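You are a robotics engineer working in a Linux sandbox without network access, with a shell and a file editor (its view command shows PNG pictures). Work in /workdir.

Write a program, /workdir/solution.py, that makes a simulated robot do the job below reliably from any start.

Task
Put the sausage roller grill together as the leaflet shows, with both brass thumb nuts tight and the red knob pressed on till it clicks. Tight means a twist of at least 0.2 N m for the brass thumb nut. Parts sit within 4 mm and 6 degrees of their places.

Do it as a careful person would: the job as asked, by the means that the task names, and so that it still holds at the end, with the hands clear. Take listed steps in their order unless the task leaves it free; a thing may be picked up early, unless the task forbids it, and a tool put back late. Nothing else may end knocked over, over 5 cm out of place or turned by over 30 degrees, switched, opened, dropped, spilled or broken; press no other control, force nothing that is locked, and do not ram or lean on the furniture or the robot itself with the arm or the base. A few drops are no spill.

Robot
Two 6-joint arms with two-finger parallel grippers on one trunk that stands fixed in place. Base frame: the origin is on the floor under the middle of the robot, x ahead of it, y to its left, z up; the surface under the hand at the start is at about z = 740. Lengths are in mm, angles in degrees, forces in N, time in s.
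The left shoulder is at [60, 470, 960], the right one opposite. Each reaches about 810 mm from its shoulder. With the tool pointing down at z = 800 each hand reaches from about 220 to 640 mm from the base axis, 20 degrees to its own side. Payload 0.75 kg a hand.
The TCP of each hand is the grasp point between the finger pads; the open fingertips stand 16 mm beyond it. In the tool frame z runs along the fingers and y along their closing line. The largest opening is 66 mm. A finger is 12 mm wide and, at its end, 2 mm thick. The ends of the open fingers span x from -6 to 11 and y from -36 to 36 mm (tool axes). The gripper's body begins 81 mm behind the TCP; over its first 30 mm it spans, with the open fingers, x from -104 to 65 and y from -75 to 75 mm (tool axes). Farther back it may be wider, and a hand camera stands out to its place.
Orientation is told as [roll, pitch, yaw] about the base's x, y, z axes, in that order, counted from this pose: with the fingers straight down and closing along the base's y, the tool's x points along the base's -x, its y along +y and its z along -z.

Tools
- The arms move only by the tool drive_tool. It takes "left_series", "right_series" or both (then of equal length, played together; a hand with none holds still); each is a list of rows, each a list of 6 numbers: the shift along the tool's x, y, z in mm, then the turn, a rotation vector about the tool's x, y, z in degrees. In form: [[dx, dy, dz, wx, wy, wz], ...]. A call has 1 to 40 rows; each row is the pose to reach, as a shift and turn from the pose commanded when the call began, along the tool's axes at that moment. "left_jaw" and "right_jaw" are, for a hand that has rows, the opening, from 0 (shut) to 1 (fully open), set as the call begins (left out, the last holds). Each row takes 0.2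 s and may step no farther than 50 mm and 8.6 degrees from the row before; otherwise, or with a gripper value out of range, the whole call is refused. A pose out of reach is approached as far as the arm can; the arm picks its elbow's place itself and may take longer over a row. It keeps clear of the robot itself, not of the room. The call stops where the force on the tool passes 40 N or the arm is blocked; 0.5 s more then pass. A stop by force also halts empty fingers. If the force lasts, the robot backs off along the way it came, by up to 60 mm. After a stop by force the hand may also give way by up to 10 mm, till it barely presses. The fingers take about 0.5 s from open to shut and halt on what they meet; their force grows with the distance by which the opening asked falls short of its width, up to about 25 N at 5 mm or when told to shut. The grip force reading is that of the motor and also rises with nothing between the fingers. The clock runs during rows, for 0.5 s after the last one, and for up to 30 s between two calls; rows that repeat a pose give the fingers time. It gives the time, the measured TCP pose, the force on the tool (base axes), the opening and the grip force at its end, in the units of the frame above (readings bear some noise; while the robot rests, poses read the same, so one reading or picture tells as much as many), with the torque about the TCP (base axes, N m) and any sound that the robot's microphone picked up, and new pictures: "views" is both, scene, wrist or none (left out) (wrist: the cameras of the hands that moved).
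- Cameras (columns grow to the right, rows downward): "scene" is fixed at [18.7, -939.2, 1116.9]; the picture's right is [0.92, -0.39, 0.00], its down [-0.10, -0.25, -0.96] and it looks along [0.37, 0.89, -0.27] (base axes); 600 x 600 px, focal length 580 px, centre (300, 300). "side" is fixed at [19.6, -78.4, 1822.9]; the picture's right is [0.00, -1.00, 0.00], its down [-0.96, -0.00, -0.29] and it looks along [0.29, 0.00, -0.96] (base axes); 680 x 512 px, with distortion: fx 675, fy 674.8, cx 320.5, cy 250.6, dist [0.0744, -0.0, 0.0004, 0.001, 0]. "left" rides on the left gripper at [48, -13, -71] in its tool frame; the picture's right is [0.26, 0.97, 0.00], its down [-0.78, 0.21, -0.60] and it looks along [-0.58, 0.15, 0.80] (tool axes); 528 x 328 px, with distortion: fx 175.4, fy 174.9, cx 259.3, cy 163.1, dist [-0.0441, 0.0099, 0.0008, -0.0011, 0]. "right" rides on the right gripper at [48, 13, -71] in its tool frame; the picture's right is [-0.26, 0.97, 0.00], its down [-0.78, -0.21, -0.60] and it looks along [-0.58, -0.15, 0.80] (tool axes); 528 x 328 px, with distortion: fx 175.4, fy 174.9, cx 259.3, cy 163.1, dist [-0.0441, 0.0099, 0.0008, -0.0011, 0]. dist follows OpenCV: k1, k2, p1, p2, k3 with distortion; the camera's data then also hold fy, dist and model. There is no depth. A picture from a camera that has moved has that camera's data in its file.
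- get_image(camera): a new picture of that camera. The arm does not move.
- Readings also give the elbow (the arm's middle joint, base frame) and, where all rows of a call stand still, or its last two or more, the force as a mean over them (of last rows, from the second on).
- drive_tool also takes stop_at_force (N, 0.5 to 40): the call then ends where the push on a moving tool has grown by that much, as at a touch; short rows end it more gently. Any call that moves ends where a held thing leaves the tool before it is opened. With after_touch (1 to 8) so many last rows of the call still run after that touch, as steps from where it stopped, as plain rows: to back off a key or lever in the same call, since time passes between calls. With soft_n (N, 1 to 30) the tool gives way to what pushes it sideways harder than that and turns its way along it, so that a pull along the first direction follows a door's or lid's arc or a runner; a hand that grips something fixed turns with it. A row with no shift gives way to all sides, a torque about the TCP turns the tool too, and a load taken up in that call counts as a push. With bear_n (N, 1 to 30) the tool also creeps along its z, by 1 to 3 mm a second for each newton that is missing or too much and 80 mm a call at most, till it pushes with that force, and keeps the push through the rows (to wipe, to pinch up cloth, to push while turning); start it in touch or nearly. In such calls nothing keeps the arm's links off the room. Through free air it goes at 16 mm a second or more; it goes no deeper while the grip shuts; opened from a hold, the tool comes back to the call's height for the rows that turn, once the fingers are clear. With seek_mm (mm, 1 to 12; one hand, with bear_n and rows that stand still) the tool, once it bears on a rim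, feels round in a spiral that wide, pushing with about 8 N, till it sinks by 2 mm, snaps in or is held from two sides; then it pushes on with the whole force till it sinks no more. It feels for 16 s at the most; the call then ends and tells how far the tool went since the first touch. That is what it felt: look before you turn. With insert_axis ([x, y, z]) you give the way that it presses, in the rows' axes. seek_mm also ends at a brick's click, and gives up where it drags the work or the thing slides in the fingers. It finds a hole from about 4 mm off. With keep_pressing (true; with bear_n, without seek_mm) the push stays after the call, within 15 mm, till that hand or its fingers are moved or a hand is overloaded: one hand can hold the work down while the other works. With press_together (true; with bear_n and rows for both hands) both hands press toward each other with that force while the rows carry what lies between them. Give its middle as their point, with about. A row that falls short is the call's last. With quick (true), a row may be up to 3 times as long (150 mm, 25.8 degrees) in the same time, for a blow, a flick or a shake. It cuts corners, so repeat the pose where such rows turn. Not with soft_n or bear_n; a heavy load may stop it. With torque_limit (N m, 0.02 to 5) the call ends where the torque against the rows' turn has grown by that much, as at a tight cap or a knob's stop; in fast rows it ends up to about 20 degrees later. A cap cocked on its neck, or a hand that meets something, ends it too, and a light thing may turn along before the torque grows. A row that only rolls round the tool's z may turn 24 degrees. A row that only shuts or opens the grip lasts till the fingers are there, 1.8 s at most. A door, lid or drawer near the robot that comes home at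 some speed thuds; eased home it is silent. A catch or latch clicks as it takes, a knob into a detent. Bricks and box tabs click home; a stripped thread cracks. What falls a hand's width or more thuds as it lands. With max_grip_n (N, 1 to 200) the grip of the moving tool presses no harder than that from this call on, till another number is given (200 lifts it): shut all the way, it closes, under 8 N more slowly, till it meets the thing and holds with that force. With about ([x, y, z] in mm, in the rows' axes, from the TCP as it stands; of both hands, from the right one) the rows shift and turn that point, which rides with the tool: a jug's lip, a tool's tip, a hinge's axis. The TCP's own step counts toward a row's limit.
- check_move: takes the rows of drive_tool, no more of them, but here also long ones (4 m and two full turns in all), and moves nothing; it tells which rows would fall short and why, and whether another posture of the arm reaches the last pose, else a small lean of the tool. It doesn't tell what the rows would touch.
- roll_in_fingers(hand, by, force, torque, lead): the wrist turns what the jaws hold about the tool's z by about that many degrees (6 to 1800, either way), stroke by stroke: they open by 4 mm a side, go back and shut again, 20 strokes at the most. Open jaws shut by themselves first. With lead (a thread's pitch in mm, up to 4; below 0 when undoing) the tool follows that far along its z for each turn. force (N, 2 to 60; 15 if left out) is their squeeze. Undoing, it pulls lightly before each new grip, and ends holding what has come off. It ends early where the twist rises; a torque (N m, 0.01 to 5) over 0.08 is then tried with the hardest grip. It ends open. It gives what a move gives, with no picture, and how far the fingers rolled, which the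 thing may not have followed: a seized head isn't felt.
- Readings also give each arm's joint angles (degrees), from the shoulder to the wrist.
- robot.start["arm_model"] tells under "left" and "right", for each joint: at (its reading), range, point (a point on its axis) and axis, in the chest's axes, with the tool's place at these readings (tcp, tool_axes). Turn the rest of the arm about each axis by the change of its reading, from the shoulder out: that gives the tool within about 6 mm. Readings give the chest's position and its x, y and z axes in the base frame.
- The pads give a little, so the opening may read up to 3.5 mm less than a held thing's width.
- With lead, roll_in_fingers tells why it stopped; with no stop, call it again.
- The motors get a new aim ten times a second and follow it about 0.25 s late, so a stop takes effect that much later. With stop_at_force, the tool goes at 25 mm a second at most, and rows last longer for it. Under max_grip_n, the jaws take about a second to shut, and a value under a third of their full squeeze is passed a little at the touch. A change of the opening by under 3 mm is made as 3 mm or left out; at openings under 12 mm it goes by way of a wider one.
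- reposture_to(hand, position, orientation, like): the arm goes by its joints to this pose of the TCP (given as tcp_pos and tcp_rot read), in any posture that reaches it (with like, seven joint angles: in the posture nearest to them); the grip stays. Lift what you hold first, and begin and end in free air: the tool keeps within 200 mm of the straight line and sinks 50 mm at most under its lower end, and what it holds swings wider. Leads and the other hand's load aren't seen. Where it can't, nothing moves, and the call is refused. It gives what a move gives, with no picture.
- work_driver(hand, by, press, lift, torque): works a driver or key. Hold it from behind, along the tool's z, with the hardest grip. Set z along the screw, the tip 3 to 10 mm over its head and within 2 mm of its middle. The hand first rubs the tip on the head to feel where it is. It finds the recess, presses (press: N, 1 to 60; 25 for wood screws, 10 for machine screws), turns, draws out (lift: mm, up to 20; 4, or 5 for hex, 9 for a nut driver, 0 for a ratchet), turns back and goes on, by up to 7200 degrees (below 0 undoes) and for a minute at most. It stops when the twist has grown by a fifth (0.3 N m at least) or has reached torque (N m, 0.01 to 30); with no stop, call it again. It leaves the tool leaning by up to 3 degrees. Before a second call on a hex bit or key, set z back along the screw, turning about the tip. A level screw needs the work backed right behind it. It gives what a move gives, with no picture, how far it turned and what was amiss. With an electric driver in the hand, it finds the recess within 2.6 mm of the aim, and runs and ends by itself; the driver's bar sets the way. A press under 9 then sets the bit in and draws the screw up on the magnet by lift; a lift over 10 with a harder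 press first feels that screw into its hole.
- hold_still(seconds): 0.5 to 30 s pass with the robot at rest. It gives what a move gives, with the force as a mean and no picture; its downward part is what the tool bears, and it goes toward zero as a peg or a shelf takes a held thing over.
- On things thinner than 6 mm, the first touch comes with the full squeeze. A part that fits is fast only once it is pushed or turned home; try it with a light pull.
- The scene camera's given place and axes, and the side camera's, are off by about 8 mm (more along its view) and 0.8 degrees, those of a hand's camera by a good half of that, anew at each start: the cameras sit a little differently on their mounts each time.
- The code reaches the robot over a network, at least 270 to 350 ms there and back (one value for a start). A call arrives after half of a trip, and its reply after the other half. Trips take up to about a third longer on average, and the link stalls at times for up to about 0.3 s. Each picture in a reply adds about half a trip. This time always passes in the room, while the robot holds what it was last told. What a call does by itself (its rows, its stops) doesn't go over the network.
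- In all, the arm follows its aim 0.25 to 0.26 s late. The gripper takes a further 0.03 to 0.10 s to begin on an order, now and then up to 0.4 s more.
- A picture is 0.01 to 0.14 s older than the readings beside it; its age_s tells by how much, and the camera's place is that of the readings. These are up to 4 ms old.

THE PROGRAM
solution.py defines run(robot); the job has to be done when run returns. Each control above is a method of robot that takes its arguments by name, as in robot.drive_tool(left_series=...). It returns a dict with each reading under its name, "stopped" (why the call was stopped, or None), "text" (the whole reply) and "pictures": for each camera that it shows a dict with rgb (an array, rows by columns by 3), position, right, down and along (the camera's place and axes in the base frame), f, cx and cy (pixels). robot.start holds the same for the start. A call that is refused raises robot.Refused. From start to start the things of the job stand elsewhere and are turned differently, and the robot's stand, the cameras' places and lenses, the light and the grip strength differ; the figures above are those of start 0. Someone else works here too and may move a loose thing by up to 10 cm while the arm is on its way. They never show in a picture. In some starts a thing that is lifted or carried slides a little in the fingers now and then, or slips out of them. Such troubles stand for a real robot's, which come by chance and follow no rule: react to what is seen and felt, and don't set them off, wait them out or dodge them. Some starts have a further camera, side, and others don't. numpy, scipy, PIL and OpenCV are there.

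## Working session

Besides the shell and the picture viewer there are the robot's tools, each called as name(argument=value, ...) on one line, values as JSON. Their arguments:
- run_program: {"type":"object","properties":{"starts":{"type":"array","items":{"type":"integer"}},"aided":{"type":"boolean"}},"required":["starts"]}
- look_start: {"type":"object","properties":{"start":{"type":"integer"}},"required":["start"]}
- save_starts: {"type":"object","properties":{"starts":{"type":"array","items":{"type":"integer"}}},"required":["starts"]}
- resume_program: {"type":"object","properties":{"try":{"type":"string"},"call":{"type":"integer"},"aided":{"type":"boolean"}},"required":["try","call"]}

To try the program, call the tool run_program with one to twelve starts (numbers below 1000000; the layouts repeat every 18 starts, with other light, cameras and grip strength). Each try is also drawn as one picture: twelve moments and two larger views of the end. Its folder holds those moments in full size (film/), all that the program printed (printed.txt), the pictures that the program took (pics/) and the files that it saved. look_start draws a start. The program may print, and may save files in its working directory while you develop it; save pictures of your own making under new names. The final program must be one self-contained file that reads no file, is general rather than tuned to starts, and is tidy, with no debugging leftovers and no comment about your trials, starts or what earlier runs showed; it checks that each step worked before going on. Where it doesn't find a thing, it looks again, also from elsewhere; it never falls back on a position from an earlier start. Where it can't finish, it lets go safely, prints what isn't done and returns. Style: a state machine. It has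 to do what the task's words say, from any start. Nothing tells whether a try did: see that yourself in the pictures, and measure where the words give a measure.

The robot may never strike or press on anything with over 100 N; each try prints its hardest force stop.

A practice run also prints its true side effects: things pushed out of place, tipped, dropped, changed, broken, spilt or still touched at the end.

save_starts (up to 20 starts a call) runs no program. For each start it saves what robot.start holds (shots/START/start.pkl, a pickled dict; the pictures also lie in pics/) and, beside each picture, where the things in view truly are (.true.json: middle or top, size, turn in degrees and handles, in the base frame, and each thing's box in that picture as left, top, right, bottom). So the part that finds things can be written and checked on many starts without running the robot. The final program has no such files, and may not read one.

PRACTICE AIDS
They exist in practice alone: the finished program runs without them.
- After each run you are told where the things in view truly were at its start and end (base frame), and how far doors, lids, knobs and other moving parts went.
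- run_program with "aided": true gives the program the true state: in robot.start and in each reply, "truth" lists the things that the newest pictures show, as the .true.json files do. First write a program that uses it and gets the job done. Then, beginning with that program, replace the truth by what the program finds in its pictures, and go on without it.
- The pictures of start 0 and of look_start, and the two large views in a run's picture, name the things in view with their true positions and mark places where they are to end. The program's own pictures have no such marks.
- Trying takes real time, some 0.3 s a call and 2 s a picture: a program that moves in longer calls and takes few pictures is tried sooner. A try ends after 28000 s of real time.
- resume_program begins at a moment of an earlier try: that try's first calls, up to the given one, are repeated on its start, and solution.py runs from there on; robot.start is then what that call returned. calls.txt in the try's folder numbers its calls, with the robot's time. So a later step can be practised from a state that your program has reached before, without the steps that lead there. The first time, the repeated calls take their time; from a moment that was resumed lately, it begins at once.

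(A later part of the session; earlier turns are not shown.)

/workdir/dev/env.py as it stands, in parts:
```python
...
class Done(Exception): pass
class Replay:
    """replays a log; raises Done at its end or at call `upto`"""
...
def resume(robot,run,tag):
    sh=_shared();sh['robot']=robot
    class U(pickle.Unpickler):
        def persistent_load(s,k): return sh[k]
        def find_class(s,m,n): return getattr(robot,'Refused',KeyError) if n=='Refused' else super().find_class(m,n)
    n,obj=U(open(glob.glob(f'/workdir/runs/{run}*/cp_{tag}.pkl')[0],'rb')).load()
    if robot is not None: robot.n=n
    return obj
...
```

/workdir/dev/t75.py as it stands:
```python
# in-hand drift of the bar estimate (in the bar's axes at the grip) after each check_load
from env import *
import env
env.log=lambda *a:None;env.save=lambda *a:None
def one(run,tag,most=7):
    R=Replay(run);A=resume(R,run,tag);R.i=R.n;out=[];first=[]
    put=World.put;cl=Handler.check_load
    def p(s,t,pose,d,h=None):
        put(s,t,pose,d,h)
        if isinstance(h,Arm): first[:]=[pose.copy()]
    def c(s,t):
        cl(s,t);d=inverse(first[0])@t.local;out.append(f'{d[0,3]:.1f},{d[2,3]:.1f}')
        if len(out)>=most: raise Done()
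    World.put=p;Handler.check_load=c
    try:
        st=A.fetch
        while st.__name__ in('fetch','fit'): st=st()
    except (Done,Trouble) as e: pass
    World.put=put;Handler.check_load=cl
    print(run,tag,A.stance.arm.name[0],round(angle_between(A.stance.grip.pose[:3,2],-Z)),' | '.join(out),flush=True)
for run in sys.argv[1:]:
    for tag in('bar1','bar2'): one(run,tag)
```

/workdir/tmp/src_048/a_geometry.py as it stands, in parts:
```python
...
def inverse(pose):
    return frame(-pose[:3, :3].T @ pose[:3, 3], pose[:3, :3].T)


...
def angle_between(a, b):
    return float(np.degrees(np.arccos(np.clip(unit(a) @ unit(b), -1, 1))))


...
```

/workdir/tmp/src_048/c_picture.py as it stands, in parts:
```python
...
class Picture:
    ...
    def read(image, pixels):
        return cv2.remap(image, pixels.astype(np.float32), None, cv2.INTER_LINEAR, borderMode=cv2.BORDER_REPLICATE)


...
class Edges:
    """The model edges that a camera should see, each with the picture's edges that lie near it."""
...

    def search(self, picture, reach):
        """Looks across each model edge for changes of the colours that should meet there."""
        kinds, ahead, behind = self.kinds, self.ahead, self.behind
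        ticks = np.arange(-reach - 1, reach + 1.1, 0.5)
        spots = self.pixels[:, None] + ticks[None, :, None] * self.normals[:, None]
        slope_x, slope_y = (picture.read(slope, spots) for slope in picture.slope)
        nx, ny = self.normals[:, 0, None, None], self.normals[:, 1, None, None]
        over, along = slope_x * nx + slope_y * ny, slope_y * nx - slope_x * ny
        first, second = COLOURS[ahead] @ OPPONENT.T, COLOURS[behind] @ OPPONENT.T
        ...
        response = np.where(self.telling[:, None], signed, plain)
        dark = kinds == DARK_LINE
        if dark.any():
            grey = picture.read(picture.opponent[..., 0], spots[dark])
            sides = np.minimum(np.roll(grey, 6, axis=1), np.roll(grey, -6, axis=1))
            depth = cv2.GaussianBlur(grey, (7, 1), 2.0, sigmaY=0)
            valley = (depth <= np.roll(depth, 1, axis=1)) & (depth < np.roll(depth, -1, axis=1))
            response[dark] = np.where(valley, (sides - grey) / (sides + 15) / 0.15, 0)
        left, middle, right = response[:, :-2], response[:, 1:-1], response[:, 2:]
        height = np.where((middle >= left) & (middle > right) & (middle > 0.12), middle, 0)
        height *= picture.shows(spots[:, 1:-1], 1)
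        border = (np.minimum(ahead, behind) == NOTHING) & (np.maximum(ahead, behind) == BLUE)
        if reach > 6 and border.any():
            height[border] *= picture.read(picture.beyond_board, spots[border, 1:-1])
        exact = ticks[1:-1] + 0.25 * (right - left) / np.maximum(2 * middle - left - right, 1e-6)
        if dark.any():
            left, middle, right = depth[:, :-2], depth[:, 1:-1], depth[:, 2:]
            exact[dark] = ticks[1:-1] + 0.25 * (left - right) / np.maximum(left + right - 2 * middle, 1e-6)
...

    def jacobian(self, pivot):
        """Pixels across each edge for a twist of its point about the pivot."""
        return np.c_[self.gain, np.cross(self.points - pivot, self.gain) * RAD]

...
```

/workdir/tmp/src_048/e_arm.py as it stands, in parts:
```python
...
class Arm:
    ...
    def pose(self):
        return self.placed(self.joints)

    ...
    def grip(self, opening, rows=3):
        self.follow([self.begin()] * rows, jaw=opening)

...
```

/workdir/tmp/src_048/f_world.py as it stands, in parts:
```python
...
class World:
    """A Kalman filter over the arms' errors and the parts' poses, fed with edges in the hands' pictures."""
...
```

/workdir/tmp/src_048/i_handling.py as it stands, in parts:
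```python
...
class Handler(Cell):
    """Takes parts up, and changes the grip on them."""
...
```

```bash
cd /workdir; awk '/== fetch bar 1/{p=1} p' runs/048_start30021/log.txt | grep -v "settle\|^      " | cut -c1-190 | head -190
```

```text
== fetch bar 1 423.6 call 220
plan [('r', 0, [3.0, 0.0, 18.0]), ('r', 0, [3.0, 0.0, 18.0])]
  gripped bar 14.8 [-0.3  0.7 -0.8  0.1  0.   0.5]
== fit bar 1 435.4 call 228
stopped: stopped in row 5 (right hand): the held thing left the tool; the commanded pose is now the measured one
TROUBLE in fit: stopped in row 5 (right hand): the held thing left the tool; the commanded pose is now the measured one
checkpoint trouble230 call 230
== recover bar 1 443.0 call 230
    spotted bar [ 504. -412.  757.] 0.77/79
== fetch bar 1 459.6 call 239
plan [('r', 0, [3.0, 0.0, 18.0]), ('r', 0, [3.0, 0.0, 18.0])]
  gripped bar 14.8 [-0.1 -0.8 -0.7 -0.2  0.5 -0.2]
== fit bar 1 470.8 call 247
  steer [[-0.4, -0.3, -1.9], [-0.4, -0.1, -3.8]] 0.62/178
  lowered [[-1.1, 5.0, -6.7], [-1.1, 1.6, -6.2]] [-2.1 -1.6  2.1]
  steer [[-1.5, 0.6, 0.6], [-1.5, 1.1, 0.6]] 0.61/191
  steer [[-1.7, 1.4, -0.7], [-1.7, 1.0, -0.2]] 0.60/201
  steer [[-2.3, 1.7, -1.2], [-2.3, 0.5, -0.7]] 0.67/170
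  lowered [[-2.8, 6.6, 2.0], [-2.7, 1.4, -0.2]] [-10.5  -1.8  11.8]
  lowered [[-6.3, 7.6, 2.8], [-4.8, 1.8, -19.3]] [-20.5  -7.1  15.7]
  steer [[-6.1, 5.5, 8.2], [-5.6, 1.0, -5.1]] 0.64/140
  steer [[-6.7, 5.5, 8.5], [-6.1, 1.1, -5.5]] 0.62/147
  steer [[-6.9, 5.5, 8.9], [-6.2, 1.2, -5.7]] 0.63/150
  lowered [[-9.7, 10.7, -1.9], [-9.5, 3.3, -8.6]] [-30.8 -11.4  -1.4]
  lowered [[-11.5, 11.8, -7.4], [-11.2, 5.6, -16.1]] [-18.2   0.    2.5]
  down [[-10.8, 12.1, 1.7], [-10.7, 4.9, 1.9]] [-34.6  -7.8   2.5]
  down [[-5.3, 11.3, -0.1], [-5.3, 7.8, 1.0]] [-36.2  -7.3   3.5]
  released False [[0.0, -0.0, 0.0], [0.0, -0.0, -0.0]]
    spotted bar [630.  18. 745.] 0.56/52
    spotted bar [629.   9. 745.] 0.55/40
    spotted bar [ 634. -147.  748.] 0.58/44
  confirmed [[66.5, 135.8, -120.4], [246.6, 315.8, -119.8]]
TROUBLE in fit: bar 1 is not in its place
checkpoint trouble326 call 326
== recover bar 1 627.9 call 326
== fetch bar 1 649.8 call 337
plan [('r', 0, [23.0, 0.0, 18.0]), ('r', 0, [23.0, 0.0, 18.0])]
  gripped bar 14.8 [ 0.   0.3 -0.9  0.2 -0.5 -0.4]
== fit bar 1 663.8 call 346
  steer [[0.4, 0.5, -0.3], [0.4, 1.5, -0.1]] 0.60/146
  steer [[0.1, 0.9, 0.1], [0.1, 0.6, -0.7]] 0.54/158
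  lowered [[0.8, -0.6, -5.9], [0.8, -1.4, -7.2]] [-5.  -3.7  0.3]
  steer [[1.1, -0.4, 0.9], [1.1, -1.9, 0.3]] 0.49/148
  steer [[1.6, -0.4, 0.6], [1.6, -0.5, 0.7]] 0.46/131
  steer [[1.7, -0.5, 0.3], [1.7, -2.4, 0.1]] 0.49/156
  lowered [[2.3, -0.2, -2.2], [2.3, 0.7, -7.2]] [ 4.4 -0.5  3.7]
  lowered [[3.6, -0.3, -0.6], [3.0, 0.7, -15.3]] [6.7 1.3 8.1]
  steer [[7.6, -6.7, 13.6], [5.9, -2.2, -10.9]] 0.43/111
  steer [[8.5, -7.0, 13.5], [6.7, -1.9, -11.3]] 0.45/113
  steer [[9.0, -7.1, 13.5], [7.2, -1.8, -11.3]] 0.44/111
  lowered [[8.2, -2.8, 11.8], [7.5, -2.2, -4.9]] [26.   9.5 -0.8]
TROUBLE in fit: the bar is caught on something
checkpoint trouble386 call 386
== recover bar 1 727.7 call 386
== fetch bar 1 754.6 call 401
plan [('r', 0, [-17.0, 0.0, 18.0]), ('r', 0, [-17.0, 0.0, 18.0])]
  gripped bar 14.8 [ 0.4  0.8  1.  -0.1 -0.   0.3]
== fit bar 1 767.3 call 410
  steer [[-0.2, -0.2, 0.3], [-0.2, 0.8, 0.0]] 0.57/139
  lowered [[0.6, -0.8, -7.4], [0.5, -3.2, -7.1]] [-1.8 -1.3  0.3]
  steer [[0.8, 0.3, 0.1], [0.8, 0.7, -0.1]] 0.63/98
  lowered [[1.6, -0.1, -3.2], [1.6, 0.5, -6.4]] [4.4 1.5 6.5]
  lowered [[3.4, 0.2, -2.7], [2.9, 0.5, -15.6]] [ 3.5  2.  11.9]
  steer [[1.5, 3.2, 6.5], [1.2, 4.8, -4.5]] 0.57/134
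  steer [[2.5, 3.2, 6.4], [2.2, 4.8, -4.6]] 0.58/128
  steer [[3.1, 3.2, 6.4], [2.7, 4.9, -4.8]] 0.58/129
  lowered [[3.9, 1.1, 10.3], [3.5, -1.3, -0.7]] [ 1.5  1.6 13.1]
TROUBLE in fit: the bar is caught on something
checkpoint trouble438 call 438
== recover bar 1 815.2 call 438
stopped: stopped in row 3 (right hand): the force on the tool changed by as much as was asked; the commanded pose now lies on the row's line, as far along as the tool got
== fetch bar 1 838.6 call 451
plan [('r', 0, [23.0, 0.0, 18.0]), ('r', 0, [23.0, 0.0, 18.0])]
  gripped bar 14.8 [-0.6 -0.4  0.2  0.1  0.3  0.2]
== fit bar 1 850.2 call 459
  steer [[-1.1, -1.1, -0.2], [-1.1, -0.6, -1.4]] 0.61/168
  steer [[-0.7, 0.6, 1.8], [-0.7, 0.4, 0.2]] 0.58/184
  lowered [[1.5, -0.2, -4.7], [1.5, 1.4, -3.1]] [-7.1 -3.   3.6]
  lowered [[3.0, 3.4, -4.8], [3.0, 2.2, -3.5]] [ 6.8  3.7 12.4]
  steer [[-0.2, 0.2, 1.8], [-0.1, -0.3, -0.7]] 0.57/135
  lowered [[-0.2, 2.8, -3.6], [-0.2, 2.1, -3.7]] [-2.2 -0.9  6.6]
  lowered [[3.5, 3.2, -3.6], [3.5, 3.2, -4.3]] [ 0.7  1.8 12.5]
  steer [[-0.8, 0.0, -2.7], [-0.8, -0.4, -2.5]] 0.59/144
  lowered [[3.1, 0.3, -2.9], [3.1, 0.9, -4.5]] [1.6 1.8 7.8]
  lowered [[4.4, 2.5, -3.2], [4.4, 2.8, -4.5]] [ 1.2  1.  10.3]
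  steer [[-0.1, 0.2, 0.6], [-0.1, -0.1, -1.3]] 0.58/138
  lowered [[-3.7, 1.0, -2.7], [-3.7, 0.2, -4.7]] [-5.4 -3.8  5.9]
  lowered [[1.4, 3.0, -2.6], [1.4, 3.2, -4.9]] [-0.6  0.4 12.4]
  steer [[0.2, 0.8, 0.9], [0.2, 0.5, 0.1]] 0.62/192
  lowered [[1.6, 4.4, -2.5], [1.6, 3.2, -4.8]] [-0.3  0.6  6. ]
  lowered [[3.4, 4.1, -2.8], [3.5, 3.9, -5.1]] [ 6.2  5.8 14.6]
  steer [[0.6, -0.4, 1.7], [0.6, -0.6, -0.1]] 0.57/142
  lowered [[-0.5, 2.2, -3.3], [-0.5, 0.4, -4.8]] [-3.4 -3.2  4.7]
  lowered [[3.0, 0.6, -3.2], [3.1, 1.7, -5.1]] [-1.7 -0.7 10.7]
TROUBLE in fit: the bar would not go in
checkpoint trouble519 call 519
== recover bar 1 969.1 call 519
== fetch bar 1 998.1 call 533
plan [('r', 0, [-17.0, 0.0, 18.0]), ('r', 0, [-17.0, 0.0, 18.0])]
  gripped bar 14.8 [ 0.2 -0.6 -0.5  0.1 -0.2  0.2]
== fit bar 1 1010.8 call 542
  steer [[-0.5, -0.3, -0.5], [-0.5, 0.5, -0.8]] 0.59/222
  lowered [[1.2, -2.1, -8.4], [1.2, -1.6, -6.9]] [-1.4 -0.8  2. ]
  steer [[0.5, -0.4, 1.1], [0.5, -0.2, -0.1]] 0.55/170
  lowered [[0.9, 0.3, -4.8], [0.9, 0.9, -5.1]] [ 2.4 -0.4  5.5]
  lowered [[2.0, 0.2, -10.6], [2.1, 1.0, -6.9]] [ 0.1 -2.9  7.1]
  down [[1.7, 0.4, 5.6], [1.7, 1.2, 3.2]] [11.9  6.5  5.5]
  down [[1.8, 0.5, 5.1], [1.8, 1.2, 3.3]] [-6.1 -6.6 15. ]
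  released True [[-1.4, -0.2, 3.5], [-1.1, -1.3, 14.2]]
  confirmed [[-0.1, -0.4, 3.3], [0.3, -1.1, 14.9]]
TROUBLE in fit: bar 1 is not in its place
checkpoint trouble566 call 566
== recover bar 1 1063.7 call 566
== fetch bar 1 1080.4 call 576
plan [('r', 16, [-1.0, 0.0, 19.0]), ('r', 20, [-1.0, 0.0, 19.0])]
  gripped bar 15.0 [ 0.7  0.1  0.5 -0.3 -0.1  0.2]
== fit bar 1 1092.8 call 585
  steer [[-0.7, 0.0, -1.1], [-0.7, 0.1, -0.2]] 0.51/143
  lowered [[0.2, -0.1, -9.3], [0.2, 0.2, -9.8]] [-0.4 -1.5  2. ]
  steer [[0.6, -0.4, -0.2], [0.6, -0.2, 0.1]] 0.51/124
  lowered [[1.5, 0.8, -3.1], [1.5, -0.1, -6.1]] [-1.5 -1.5  3.3]
  lowered [[1.9, 0.2, -2.8], [1.6, 1.4, -13.8]] [-1.  -2.4  6.9]
  steer [[0.3, 0.9, 1.1], [0.3, 0.3, 1.1]] 0.42/108
  lowered [[1.1, 1.1, -2.2], [1.0, 0.9, -8.4]] [5.5 4.3 5.1]
  lowered [[1.9, 0.8, -2.2], [1.5, 0.3, -13.1]] [ 0.8 -0.4  6.9]
  steer [[-0.9, 0.3, 2.3], [-1.1, 0.9, -4.3]] 0.44/98
  steer [[-0.8, 0.3, 0.1], [-0.9, 1.1, -0.5]] 0.43/98
  steer [[0.4, 0.3, 0.6], [0.4, 0.6, 1.1]] 0.43/97
  lowered [[3.0, 1.0, -1.8], [2.9, 0.1, -7.8]] [0.2 1.2 4.1]
  lowered [[4.5, 1.0, -1.8], [4.1, 1.2, -13.3]] [-0.4  0.3  8.8]
  steer [[7.0, -7.0, 9.9], [6.0, -4.6, -9.3]] 0.44/91
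  steer [[5.1, 3.0, 7.3], [3.8, 2.3, -14.1]] 0.59/35
  steer [[-1.4, 1.4, 2.9], [-1.6, 0.4, -6.1]] 0.65/26
  lowered [[-3.5, 1.4, -3.9], [-3.6, 1.1, -9.8]] [ 1.4 -5.5  4.5]
  lowered [[-1.6, 1.3, 0.8], [-2.9, 3.0, -21.1]] [ 1.1 -5.3  8.3]
TROUBLE in fit: the bar lies too badly in the fingers
checkpoint trouble646 call 646
== recover bar 1 1197.8 call 646
== fetch bar 1 1228.8 call 660
plan [('r', 20, [7.0, 0.0, 17.0]), ('r', 20, [7.0, 0.0, 17.0])]
  gripped bar 14.8 [ 0.2 -0.4  0.1 -0.1 -0.  -0.1]
== fit bar 1 1243.4 call 668
  steer [[-5.8, -0.6, 2.9], [-5.7, -0.3, -4.0]] 0.68/230
  steer [[-2.0, -0.1, 1.5], [-2.0, 0.2, -0.8]] 0.72/253
  steer [[0.4, -0.2, 0.3], [0.4, 0.2, -0.4]] 0.71/216
  lowered [[1.9, 1.4, -2.9], [1.9, -0.5, -5.3]] [-3.4 -2.4  3.4]
  lowered [[4.2, 3.3, -3.6], [4.3, 2.0, -5.4]] [ 2.1  2.8 11.4]
  steer [[-0.6, 0.2, 1.6], [-0.6, 0.0, -0.5]] 0.71/217
  lowered [[0.3, 1.1, -2.4], [0.3, 0.6, -5.9]] [-5.1 -3.   2.8]
  lowered [[5.4, -1.0, -3.2], [5.8, 1.3, -14.2]] [0.1 0.1 3.7]
  steer [[-1.0, 0.6, -0.0], [-1.0, 1.0, -0.7]] 0.70/214
  steer [[-0.5, 0.4, -0.4], [-0.5, 0.0, -0.8]] 0.70/211
  lowered [[4.7, -0.0, -3.1], [4.7, 0.3, -6.6]] [-2.8 -0.4  3.1]
  lowered [[4.5, 1.4, -3.2], [5.1, -0.4, -18.0]] [-0.5 -1.3  3.4]
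  steer [[1.9, -0.5, 0.5], [1.9, -0.2, 0.4]] 0.69/196
  steer [[0.3, -0.7, -0.9], [0.3, 0.0, -0.4]] 0.69/193
  lowered [[-0.9, 2.2, -4.0], [-0.9, 0.9, -4.7]] [6.6 5.2 9.9]
  lowered [[0.5, 2.9, -4.3], [0.5, 2.5, -5.0]] [ 4.4  4.1 11. ]
  steer [[-0.5, -0.4, -1.5], [-0.5, 0.4, -3.5]] 0.70/204
  lowered [[0.9, 0.7, -3.4], [0.9, 0.3, -5.4]] [-2.3 -1.4  4.8]
  lowered [[2.8, 4.3, -3.8], [2.8, 4.2, -5.8]] [0.2 0.6 9. ]
  steer [[0.2, -0.5, 0.4], [0.3, -0.3, -0.9]] 0.69/200
  lowered [[2.0, -1.6, -3.8], [2.0, -1.8, -5.6]] [1.1 1.3 6.3]
  lowered [[3.0, 3.8, -4.0], [3.0, 1.3, -6.2]] [ 2.4  3.  10. ]
TROUBLE in fit: the bar would not go in
checkpoint trouble735 call 735
== withdraw bar 1 1373.2 call 735
== report bar 1 1400.1 call 747
```

View /workdir/runs/048_start30021/film.png

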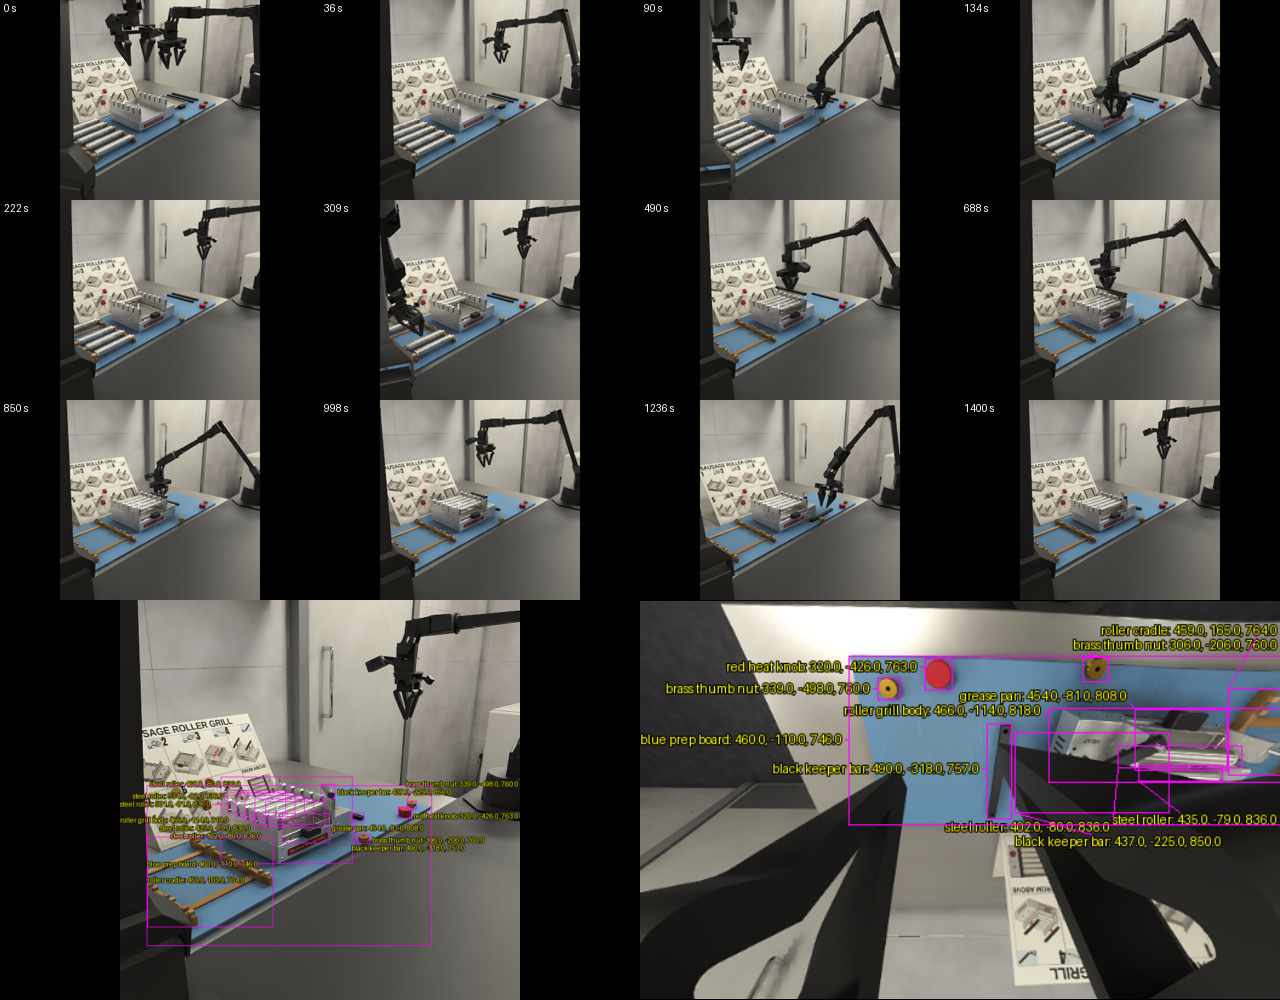

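```bash
cd /workdir/dev; export OMP_NUM_THREADS=1 OPENBLAS_NUM_THREADS=1; sed -n 1,36p ../src/f_world.py; grep -n "def put" -A14 ../src/f_world.py; grep -n "def loosen" -A10 ../src/f_world.py;  grep -n "def track" -A48 ../src/f_world.py; grep -n "def bar" -A14 ../src/d_parts.py; grep -n "^BAR\|^STUD\|^PIN\|BAR_HEIGHT" ../src/d_parts.py | head; time python t75.py 047_start20054 048_start30021 2>&1 | tail -5
```

```text
# ---------------------------------------------------------------- what is known of the world

JOINT_DOUBT = [1.2, 0.8, 0.8, 3.5, 2.5, 3.0]
BASE_DOUBT = [4.0, 4.0, 2.5, 0.5, 0.5, 0.3]
SLACK_DOUBT = np.array([0.7, 0.7, 0.6, 0.25, 0.25, 0.15])
MOUNT_DOUBT = [3.0, 3.0, 3.0, 0.3, 0.3, 0.3]
TABLE_RIM = np.array([55.0, 140.0])
CHART_ORIGIN, CHART_CELLS, CELL = np.array([160.0, -720.0]), (160, 350), 4.0
# For each kind: the inset of its probes and the yaws to try them at.
SEARCH = {"board": (14, range(-90, 90, 2)), "body": (6, range(-90, 90, 6)), "pan": (4, range(-180, 180, 4)),
          "cradle": (4, range(-90, 90, 3)), "roller": (3, range(-90, 90, 4)), "bar": (3, range(-90, 90, 3)),
          "nut": (3, (0,)), "knob": (3, (0,))}
# The ways of lying, as yaw and roll, and the slides along a long part, that the probes cannot tell apart.
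ALIKE = {"body": [(yaw, 0) for yaw in range(0, 360, 15)], "bar": [(0, 0), (0, 90)],
         "nut": [(0, 0), (0, 180), *itertools.product(range(0, 360, 30), (56, 90))],
         "knob": [(0, 0), *itertools.product(range(0, 180, 30), (90,))]}
SLIDES = {"roller": np.outer((0, -9, 9, -18, 18), Y), "bar": np.outer((0, -9, 9), X)}
# What a material stands out against, and the further doubt about a roller that lies on the cradle but not in a seat.
BACKDROPS = {STEEL: (BLUE, WOOD), BLACK: (BLUE, NOTHING, WOOD), RED: (BLUE, NOTHING, WOOD)}
ON_THE_RAILS = np.array([0, 0, 5, 4, 4, 0])


def resting(shift, yaw):
    """The doubt about a thing that lies flat."""
    return np.array([shift, shift, 0.3, 0.15, 0.15, yaw])


# How far a part may have moved, in steps; the share of its edges that has to fit; and what a further step has to add.
Doubt = collections.namedtuple("Doubt", "steps needed bias")
UNMOVED = Doubt([np.zeros(6)], 0.3, 0.0)
MAY_HAVE_MOVED = Doubt([resting(1.5, 1), resting(7, 5)], 0.42, 0.0)
LIKELY_UNMOVED = Doubt([resting(0.3, 0.1), resting(7, 5)], 0.33, 0.12)
MAY_HAVE_SLID = Doubt([(1.0, 0, 1.0, 0.35, 2.0, 0.35), (5.0, 0, 5.0, 0.5, 8.0, 0.5)], 0.28, 0.0)
LIKELY_SEATED = Doubt([(0.5, 0.5, 0.4, 0.2, 0.2, 0.3), (4, 4, 8, 4, 4, 3)], 0.42, 0.1)
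145:    def put(self, thing, pose, doubt, holder=None):
146-        """Starts afresh with a part's pose, given in the frame of its holder."""
147-        span = slice(thing.slot, thing.slot + 6)
148-        self.covariance[span], self.covariance[:, span] = 0, 0
149-        thing.local, thing.holder, thing.known, thing.met = pose, holder, True, True
150-        self.loosen(thing, doubt)
151-
152-    def loosen(self, thing, doubt):
153-        """Allows for a part having moved, along the axes of its holder."""
154-        span = slice(thing.slot, thing.slot + 6)
155-        self.covariance[span, span] += np.diag(np.square(doubt))
156-
157-    def attach(self, thing, holder):
158-        """From now on the part moves with another holder."""
159-        pose, outer = thing.pose, np.eye(4) if holder is None else holder.pose
152:    def loosen(self, thing, doubt):
153-        """Allows for a part having moved, along the axes of its holder."""
154-        span = slice(thing.slot, thing.slot + 6)
155-        self.covariance[span, span] += np.diag(np.square(doubt))
156-
157-    def attach(self, thing, holder):
158-        """From now on the part moves with another holder."""
159-        pose, outer = thing.pose, np.eye(4) if holder is None else holder.pose
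160-        relative = self.basis(thing) - carried(self.basis(holder), outer[:3, 3], pose[:3, 3])
161-        change = np.eye(len(self.covariance))
162-        change[thing.slot:thing.slot + 6] = np.kron(np.eye(2), outer[:3, :3].T) @ relative
253:    def track(self, arm, thing, doubt):
254-        """Fits a part that may have moved, and tells whether it was seen.
255-
256-        Long sides go on fitting when a part is moved along them, so a loose part is tried that way too.
257-        """
258-        def trial(rank, slide):
259-            self.loosen(thing, doubt.steps[rank])
260-            old = thing.local  # DEV
261-            thing.local = thing.local @ frame(slide)
262-            merit = self.match(arm, self.family(thing), doubt.needed)
263-            if not slide.any() or merit: log(f'      track {thing.kind} {rank} {norm(slide):.0f} {thing.agreement:.2f}/{thing.seen:.0f}', merit and round(merit, 1), difference(thing.local, old).round(1))
264-            seen = sum(member.seen for member in self.family(thing))
265-            return merit and merit - rank * (3.5 + doubt.bias * seen) - slide.any() * 0.04 * seen
266-
267-        trials = [(rank, 0 * X) for rank in range(len(doubt.steps))]
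268-        if doubt.steps is MAY_HAVE_MOVED.steps and thing.holder is None:
269-            sides = [axis for axis in (X, Y) if axis @ (thing.shape.high - thing.shape.low) > 100]
270-            trials += [(1, along * axis) for axis in sides for along in range(-100, 101, 20) if along]
271-        return self.keep_best(itertools.starmap(trial, trials))
272-
273-    def candidates(self, arm, thing, count):
274-        """The places where the colours in the arm's picture suit a part best, as (x, y, yaw)."""
275-        picture, camera = arm.picture, arm.camera
276-        height, (inset, yaws) = BOARD_TOP + ROLLER_RADIUS * (thing.kind == "roller"), SEARCH[thing.kind]
277-        yaws = np.add(yaws, yaw_of(thing.pose))
278-        outline = [(other.shape, other.local) for other in self.family(thing)[1:]]
279-        if thing.kind != "cradle" or len(outline) < 3:
280-            outline.append((thing.shape, np.eye(4)))
281-        spots = probes(outline, inset)
282-        coarse = np.stack(np.meshgrid(np.arange(2, picture.width, 4), np.arange(2, picture.height, 4)), -1)
283-        scene = [(shape, pose) for shape, pose, owner in self.scenery() if owner is not thing and shape is not HAND]
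284-        behind = cast_all(scene, camera[:3, 3], picture.rays(coarse.reshape(-1, 2)) @ camera[:3, :3].T)[1]
285-
286-        @functools.cache
287-        def votes(material):
288-            telling = np.isin(behind, BACKDROPS.get(material, (BLUE, NOTHING)))
289-            telling = cv2.resize(telling.reshape(coarse.shape[:2]).astype(np.float32), (picture.width, picture.height))
290-            return np.where(picture.looks_like(material), telling, -telling)
291-
292-        cells = CHART_ORIGIN + CELL * np.indices(CHART_CELLS).reshape(2, -1).T
293-        pad = int(np.linalg.norm(spots[:, :2], axis=1).max() / CELL) + 2
294-
295-        @functools.cache
296-        def chart(material, z):
297-            local = apply(inverse(camera), np.c_[cells, np.full(len(cells), z)])
298-            pixels = picture.project(local)
299-            layer = picture.read(votes(material), pixels.reshape(*CHART_CELLS, 2))
300-            return np.pad(layer * (picture.shows(pixels) & (local[:, 2] > 0)).reshape(CHART_CELLS), pad)
301-
94:def bar_shape():
95-    shape = Shape()
96-    shape.prism(rectangle((100, 7.7)), BAR_HEIGHT * Z, BLACK)
97-    for x in (-STUD_X, STUD_X):
98-        shape.ring(np.array([x, 0, BAR_HEIGHT]), Z, 3.7, INK, 20)
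99-    return shape.finish()
100-
101-
102-def nut_shape():
103-    shape = Shape()
104-    shape.rod(NUT_BOSS * Z, NUT_HEIGHT * Z, NUT_RADIUS, BRASS)
105-    shape.rod(0 * Z, NUT_BOSS * Z, 7, BRASS, (True, False))
106-    shape.ring(NUT_HEIGHT * Z, Z, 2.6, INK, 16)
107-    return shape.finish()
108-
11:STUD_X, STUD_TOP, PIN_TOP = 90.0, 131.5, 122.0
14:BAR_HEIGHT, NUT_HEIGHT, NUT_BOSS, NUT_RADIUS, KNOB_HEIGHT, KNOB_RADIUS = 10.5, 16.0, 7.0, 13.0, 21.5, 17.5
96:    shape.prism(rectangle((100, 7.7)), BAR_HEIGHT * Z, BLACK)
98:        shape.ring(np.array([x, 0, BAR_HEIGHT]), Z, 3.7, INK, 20)
                    ~~~~~~^^^^^^^^^^^
  File "/workdir/dev/env.py", line 58, in resume
    n,obj=U(open(glob.glob(f'/workdir/runs/{run}*/cp_{tag}.pkl')[0],'rb')).load()
                 ~~~~~~~~~~~~~~~~~~~~~~~~~~~~~~~~~~~~~~~~~~~~~~~^^^
IndexError: list index out of range
real	0m6.854s
user	0m6.480s
sys	0m0.275s
```

```bash
cd /workdir/dev; export OMP_NUM_THREADS=1 OPENBLAS_NUM_THREADS=1; cat env.py | sed -n 1,30p; cat > t79.py <<'E'
# in-hand drift of the bar estimate with a variant of the edge search
import sys,inspect,textwrap
from env import *
import env
env.log=lambda *a:None;env.save=lambda *a:None
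src=open('/workdir/src/c_picture.py').read()
a=src.index('    def search(');b=src.index('    def jacobian(')
code=textwrap.dedent(src[a:b])
def variant(power):
    c=code.replace("    left, middle, right = response[:, :-2], response[:, 1:-1], response[:, 2:]\n    height = np.where((middle >= left) & (middle > right) & (middle > 0.12), middle, 0)",
     "    raw = response * np.where(dark[:, None], 1, picture.read(picture.level, spots)) ** %r\n    left, middle, right = raw[:, :-2], raw[:, 1:-1], raw[:, 2:]\n    height = np.where((middle >= left) & (middle > right) & (response[:, 1:-1] > 0.12), response[:, 1:-1], 0)"%power)
    assert c!=code
    ns={};exec(c,vars(env),ns);Edges.search=ns['search']
def one(run,tag,most=5):
    R=Replay(run);A=resume(R,run,tag);R.i=R.n;out=[];first=[]
    put=World.put;cl=Handler.check_load
    def p(s,t,pose,d,h=None):
        put(s,t,pose,d,h)
        if isinstance(h,Arm): first[:]=[pose.copy()];out.clear()
    def c(s,t):
        cl(s,t);d=inverse(first[0])@t.local;out.append(f'{d[0,3]:.1f},{d[2,3]:.1f}')
        if len(out)>=most: raise Done()
    World.put=p;Handler.check_load=c
    try:
        st=A.fetch
        while st.__name__ in('fetch','fit'): st=st()
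    except (Done,Trouble) as e: pass
    except Exception as e: out.append(repr(e)[:30])
    World.put=put;Handler.check_load=cl
    print(run,tag,A.stance.arm.name[0],round(angle_between(A.stance.grip.pose[:3,2],-Z)),' | '.join(out),flush=True)
for run in sys.argv[1:]:
    for tag in('bar1','bar2'):
        for power in (0,1):
            variant(power);print(power,end=' ');one(run,tag)
E
(time python t79.py 047_start20054 047_start30021 047_start30038 > ../tmp/o1.txt 2>&1 &  python t79.py 047_start30009 047_start30059 042_start6129 > ../tmp/o2.txt 2>&1; wait); cat ../tmp/o1.txt ../tmp/o2.txt | cut -c1-160
```

```text
import sys,glob,pickle,time,os
sys.path[:0]=['/workdir','/workdir/dev']
from base0 import load,Rec,pose as read_pose,down
from zoom import zoom,sheet
for f in sorted(glob.glob('/workdir/src/[a-z]_*.py')): exec(compile(open(f).read(),f,'exec'))
np.set_printoptions(precision=2,suppress=True,linewidth=200)
def draw(pic,E,s=2,im=None):
    if im is None: im=cv2.resize(np.clip(pic.rgb,0,255).astype(np.uint8)[...,::-1],None,fx=s,fy=s,interpolation=cv2.INTER_CUBIC)
    if E is None: return im
    w=getattr(E,'weight',np.ones(len(E.pixels)))
    for p,n,ww,t in zip(E.pixels,E.normals,w,E.telling):
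        q=(p+.5)*s-.5;d=np.array([-n[1],n[0]])*s*.8
        cv2.line(im,tuple(((q-d)*8).astype(int)),tuple(((q+d)*8).astype(int)),((0,255,0) if t else (255,255,0)) if ww>.4 else (0,0,255),1,cv2.LINE_AA,3)
    return im
def log(*a):
    with open('log.txt' if '/runs/' in os.getcwd() else '/dev/stdout','a') as f: print(*a,file=f)
SHOTS=[]
def snap(C,A,tag='',s=1.0):
    W=C.world;E,_=W.edges(A,W.known());E.search(A.picture,4);E.weight=E.weigh(np.zeros(len(E.points)),1.)[0]
    im=draw(A.picture,E,s);cv2.putText(im,tag,(4,int(320*s)),0,.5,(0,255,255));SHOTS.append(im)
    for i in range(0,len(SHOTS),9): sheet(SHOTS[i:i+9],f'sheet{i//9}.png',3)
class Done(Exception): pass
class Replay:
    """replays a log; raises Done at its end or at call `upto`"""
    Refused=type('Refused',(Exception,),{})
    def __init__(s,run,upto=10**9): s.L=load(glob.glob(f'/workdir/runs/{run}*/log.pkl')[0]);s.start=s.L[0][2];s.i=0;s.upto=upto
    def __getattr__(s,n):
        def f(**k):
            s.i+=1
            if s.i>=min(len(s.L),s.upto+1) or s.L[s.i][0]!=n: raise Done(f'{s.i} {n}')
0 047_start20054 bar1 r 0 0.2,-0.0 | 0.6,-0.2 | 1.2,-0.2 | 1.5,-0.3 | 2.3,-0.3
1 047_start20054 bar1 r 0 0.1,0.1 | 0.3,0.1 | 0.7,0.3 | 0.8,0.3 | 1.4,0.3
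0 047_start20054 bar2 r 30 2.1,-0.6 | 2.9,-0.6 | 3.5,-0.5 | 3.9,-0.5
1 047_start20054 bar2 r 30 0.1,-0.1 | 0.7,0.0
0 047_start30021 bar1 r 0 0.2,0.1 | 0.5,-0.2 | 1.0,-0.2 | 1.5,-0.1 | 1.8,-0.2
1 047_start30021 bar1 r 0 0.1,0.2 | 0.2,0.0 | 0.5,0.1 | 0.7,0.2
0 047_start30021 bar2 r 30 0.9,0.7 | 3.7,-1.0 | 4.0,-1.1 | 4.1,-1.2
1 047_start30021 bar2 r 30 0.2,1.0 | 0.7,-0.0
0 047_start30038 bar1 r 30 0.8,0.4 | 1.0,0.3 | 0.8,0.4 | 0.8,0.4 | 1.2,0.6
1 047_start30038 bar1 r 30 0.3,0.8 | 0.1,1.0
0 047_start30038 bar2 r 0 0.2,0.2 | 0.6,0.4 | 1.0,0.7 | 1.5,0.8 | 1.9,0.8
1 047_start30038 bar2 r 0 0.0,0.5 | 0.4,0.9 | 0.6,1.2 | 0.9,1.3 | 1.0,1.3
0 047_start30009 bar1 r 10 0.0,-0.1 | -0.0,-0.4 | -0.0,-0.3 | 0.1,-0.1 | 0.2,0.1
1 047_start30009 bar1 r 10 -0.0,-0.0 | -0.1,-0.1 | -0.1,0.0 | -0.1,0.2 | -0.1,0.4
0 047_start30009 bar2 l 30 0.3,0.9 | 0.5,1.1 | 0.6,1.2 | 0.7,1.1 | 1.1,1.0
1 047_start30009 bar2 l 30 
0 047_start30059 bar1 r 30 0.5,0.2 | 1.4,0.6 | 2.0,1.0 | 2.2,1.4 | 2.2,2.1
1 047_start30059 bar1 r 30 0.1,0.6 | 0.7,1.1
0 Traceback (most recent call last):
  File "/workdir/dev/t79.py", line 34, in <module>
    variant(power);print(power,end=' ');one(run,tag)
                                        ~~~^^^^^^^^^
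  File "/workdir/dev/t79.py", line 30, in one
    print(run,tag,A.stance.arm.name[0],round(angle_between(A.stance.grip.pose[:3,2],-Z)),' | '.join(out),flush=True)
                  ^^^^^^^^^^^^
AttributeError: 'NoneType' object has no attribute 'arm'
real	0m32.653s
user	0m31.403s
sys	0m0.535s
```

```bash
cd /workdir/dev; export OMP_NUM_THREADS=1 OPENBLAS_NUM_THREADS=1; grep -n "def edges" -A22 ../src/f_world.py; grep -n "def match" -A32 ../src/f_world.py;  grep -n "def keep_best" -A18 ../src/f_world.py; grep -n "def look" -A16 ../src/g_cell.py; grep -n "^class Thing" -A22 ../src/f_world.py; grep -n "^class Shape" -A16 ../src/b_shapes.py; grep -n "BLACK" ../src/d_parts.py ../src/b_shapes.py | cut -c1-170
```

```text
181:    def edges(self, arm, group):
182-        """The edges of some parts or fingers in the arm's picture, and how they shift with the state."""
183-        scene = [entry for entry in self.scenery() if entry[0] is not HAND or entry[2] is not arm]
184-        wanted = [i for i, (shape, _, owner) in enumerate(scene) if owner in group and shape is not HAND]
185-        edges = Edges(arm.picture, arm.camera, [entry[:2] for entry in scene], wanted)
186-        rates = -edges.jacobian(arm.camera[:3, 3]) @ self.camera_basis(arm)
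187-        for index in np.unique(edges.owner):
188-            owner, rows = scene[index][2], edges.owner == index
189-            rates[rows] += edges.jacobian(owner.pose[:3, 3])[rows] @ self.basis(owner)
190-        edges.owners = np.array([entry[2] for entry in scene], object)[edges.owner]
191-        return edges, rates
192-
193-    def match(self, arm, group, needed=0.3, aside=None):
194-        """Fits a group to the arm's picture, maybe beginning some way aside. Gives the merit, or None and changes nothing."""
195-        before = self.snapshot()
196-        values, vectors = np.linalg.eigh(self.covariance)
197-        root = vectors * np.sqrt(np.maximum(values, 1e-10))
198-        moved, reach = np.zeros(len(root)), None
199-        if aside is not None:
200-            apart = self.basis(group[0]) - carried(self.camera_basis(arm), arm.camera[:3, 3], group[0].position)
201-            moved = np.linalg.pinv(apart[:2] @ root) @ aside[:2]
202-            self.correct(root @ moved)
203-        for thing in group:
193:    def match(self, arm, group, needed=0.3, aside=None):
194-        """Fits a group to the arm's picture, maybe beginning some way aside. Gives the merit, or None and changes nothing."""
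195-        before = self.snapshot()
196-        values, vectors = np.linalg.eigh(self.covariance)
197-        root = vectors * np.sqrt(np.maximum(values, 1e-10))
198-        moved, reach = np.zeros(len(root)), None
199-        if aside is not None:
200-            apart = self.basis(group[0]) - carried(self.camera_basis(arm), arm.camera[:3, 3], group[0].position)
201-            moved = np.linalg.pinv(apart[:2] @ root) @ aside[:2]
202-            self.correct(root @ moved)
203-        for thing in group:
204-            thing.seen, thing.agreement = 0, 0.0
205-        while True:
206-            edges, rates = self.edges(arm, group)
207-            if len(rates) < 8:
208-                self.restore(before)
209-                return None
210-            rates = rates @ root
211-            first = reach is None
212-            reach = np.clip(2.5 * np.percentile(np.linalg.norm(rates, axis=1), 85) + 2, 4, 36) if first else max(4, reach / 3)
213-            strength, ways = np.linalg.eigh(rates.T @ rates / len(rates))
214-            ways = ways[:, strength > min(strength[-1] / 2, (0.4 if reach > 4 else 0.02) ** 2)]
215-            edges.search(arm.picture, reach)
216-            step, gained = edges.solve(rates @ ways, -moved @ ways, np.eye(ways.shape[1]), np.geomspace(reach / 3.5, 0.8, 8),
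217-                                       starts=int(min(120, reach ** 2 / 4)) if first and reach > 4 else 1)
218-            moved += ways @ step
219-            self.correct(root @ ways @ step)
220-            if reach <= 4:
221-                break
222-        worth = np.where(edges.telling, 1.0, 0.25)
223-        report = [(item, worth[edges.owners == item].sum(), (worth * edges.weight)[edges.owners == item].sum()) for item in group]
224-        fits = (worth @ edges.weight) / worth.sum() >= needed
225-        if fits:
135:    def keep_best(self, trials):
136-        """Runs some trials that give a merit or None, each from the same state, and keeps the best. Tells whether there was one."""
137-        before, best = self.snapshot(), (-np.inf, None)
138-        for merit in trials:
139-            if merit is not None and merit > best[0]:
140-                best = merit, self.snapshot()
141-            self.restore(before)
142-        self.restore(best[1] or before)
143-        return best[1] is not None
144-
145-    def put(self, thing, pose, doubt, holder=None):
146-        """Starts afresh with a part's pose, given in the frame of its holder."""
147-        span = slice(thing.slot, thing.slot + 6)
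148-        self.covariance[span], self.covariance[:, span] = 0, 0
149-        thing.local, thing.holder, thing.known, thing.met = pose, holder, True, True
150-        self.loosen(thing, doubt)
151-
152-    def loosen(self, thing, doubt):
153-        """Allows for a part having moved, along the axes of its holder."""
66:    def look(self, arm, thing=None, doubt=UNMOVED):
67-        """Takes a picture, and tells whether a part that may have moved was seen in it."""
68-        self.looker = arm
69-        arm.take_picture()
70-        self.world.observe(arm, thing)
71-        for t in self.world.known():  # DEV
72-            if thing not in (t, t.holder) and t.seen > 25 and t.agreement < 0.33: log(f'      ODD {t.kind} {t.agreement:.2f}/{t.seen:.0f}')
73-        return thing is None or self.world.track(arm, thing, doubt)
74-
75-    def mind(self, thing):
76-        """Follows the body or the cradle where it no longer fits the newest picture."""
77-        if thing.seen > 40 and thing.agreement < 0.45:
78-            if not self.world.track(self.looker, thing, LIKELY_UNMOVED) or thing.agreement < 0.24:
79-                raise Trouble(f"the {thing.kind} has been moved")
80-
81-    def view(self, target, distance, *sought):
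82-        """Looks at a place from above with the free hand that is nearer, and tells whether that worked."""
60:class Thing:
61-    """A part, whose pose is kept in the frame of whatever holds it: an arm, another part or the room."""
62-
63-    def __init__(self, kind, slot):
64-        self.kind, self.shape, self.slot = kind, SHAPES[kind], slot
65-        self.local, self.holder, self.known, self.met = np.eye(4), None, False, False
66-        self.agreement, self.seen, self.signs_of_tightness = 0.0, 0, 0
67-
68-    @property
69-    def pose(self):
70-        return self.local if self.holder is None else self.holder.pose @ self.local
71-
72-    @property
73-    def position(self):
74-        return self.pose[:3, 3]
75-
76-    @property
77-    def middle(self):
78-        return apply(self.pose, (self.shape.low + self.shape.high) / 2)
79-
80-
81-class World:
82-    """A Kalman filter over the arms' errors and the parts' poses, fed with edges in the hands' pictures."""
12:class Shape:
13-    """Convex solids, and the edges, rods and printed marks that a camera can see on them."""
14-
15-    def __init__(self):
16-        self.solids, self.curves, self.rods, self.skin = [], [], [], []
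17-
18-    def solid(self, corners, material):
19-        corners = np.asarray(corners, float)
20-        hull = ConvexHull(corners)
21-        planes = np.unique(hull.equations.round(7), axis=0)
22-        for a, b in {tuple(sorted(pair)) for face in hull.simplices for pair in itertools.combinations(face, 2)}:
23-            self.skin.append(np.linspace(corners[a], corners[b], min(int(norm(corners[b] - corners[a]) / 5), 40) + 2))
24-        middle = (corners.min(0) + corners.max(0)) / 2
25-        self.skin.append(corners.mean(0)[None])
26-        self.solids.append((planes, material, middle, np.linalg.norm(corners - middle, axis=1).max()))
27-
28-    def line(self, a, b, kind=BORDER, inside=NOTHING, step=1.5):
../src/d_parts.py:81:    shape.box((-117.8, -deep), (-21.3, 21.3), (2, 18.4), BLACK)
../src/d_parts.py:96:    shape.prism(rectangle((100, 7.7)), BAR_HEIGHT * Z, BLACK)
../src/d_parts.py:133:    shape.solid([far_tip, near_tip, back_tip, far_root, back_root, *rest], BLACK)
../src/d_parts.py:135:    shape.solid(mirror * [(x, y, z) for x, z in profile for y in (6, 28)], BLACK)
../src/d_parts.py:144:    shape.box((-30, 30), (-75, 75), (-115, -81), BLACK)
../src/d_parts.py:145:    shape.box((-104, 30), (-30, 30), (-200, -81), BLACK)
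../src/d_parts.py:146:    shape.box((-117, -104), (-30, 30), (-138, -102), BLACK)
../src/d_parts.py:147:    shape.box((30, 65), (-35, 35), (-115, -75), BLACK)
../src/b_shapes.py:5:NOTHING, STEEL, BLUE, BLACK, BRASS, RED, WOOD, INK = range(8)
```

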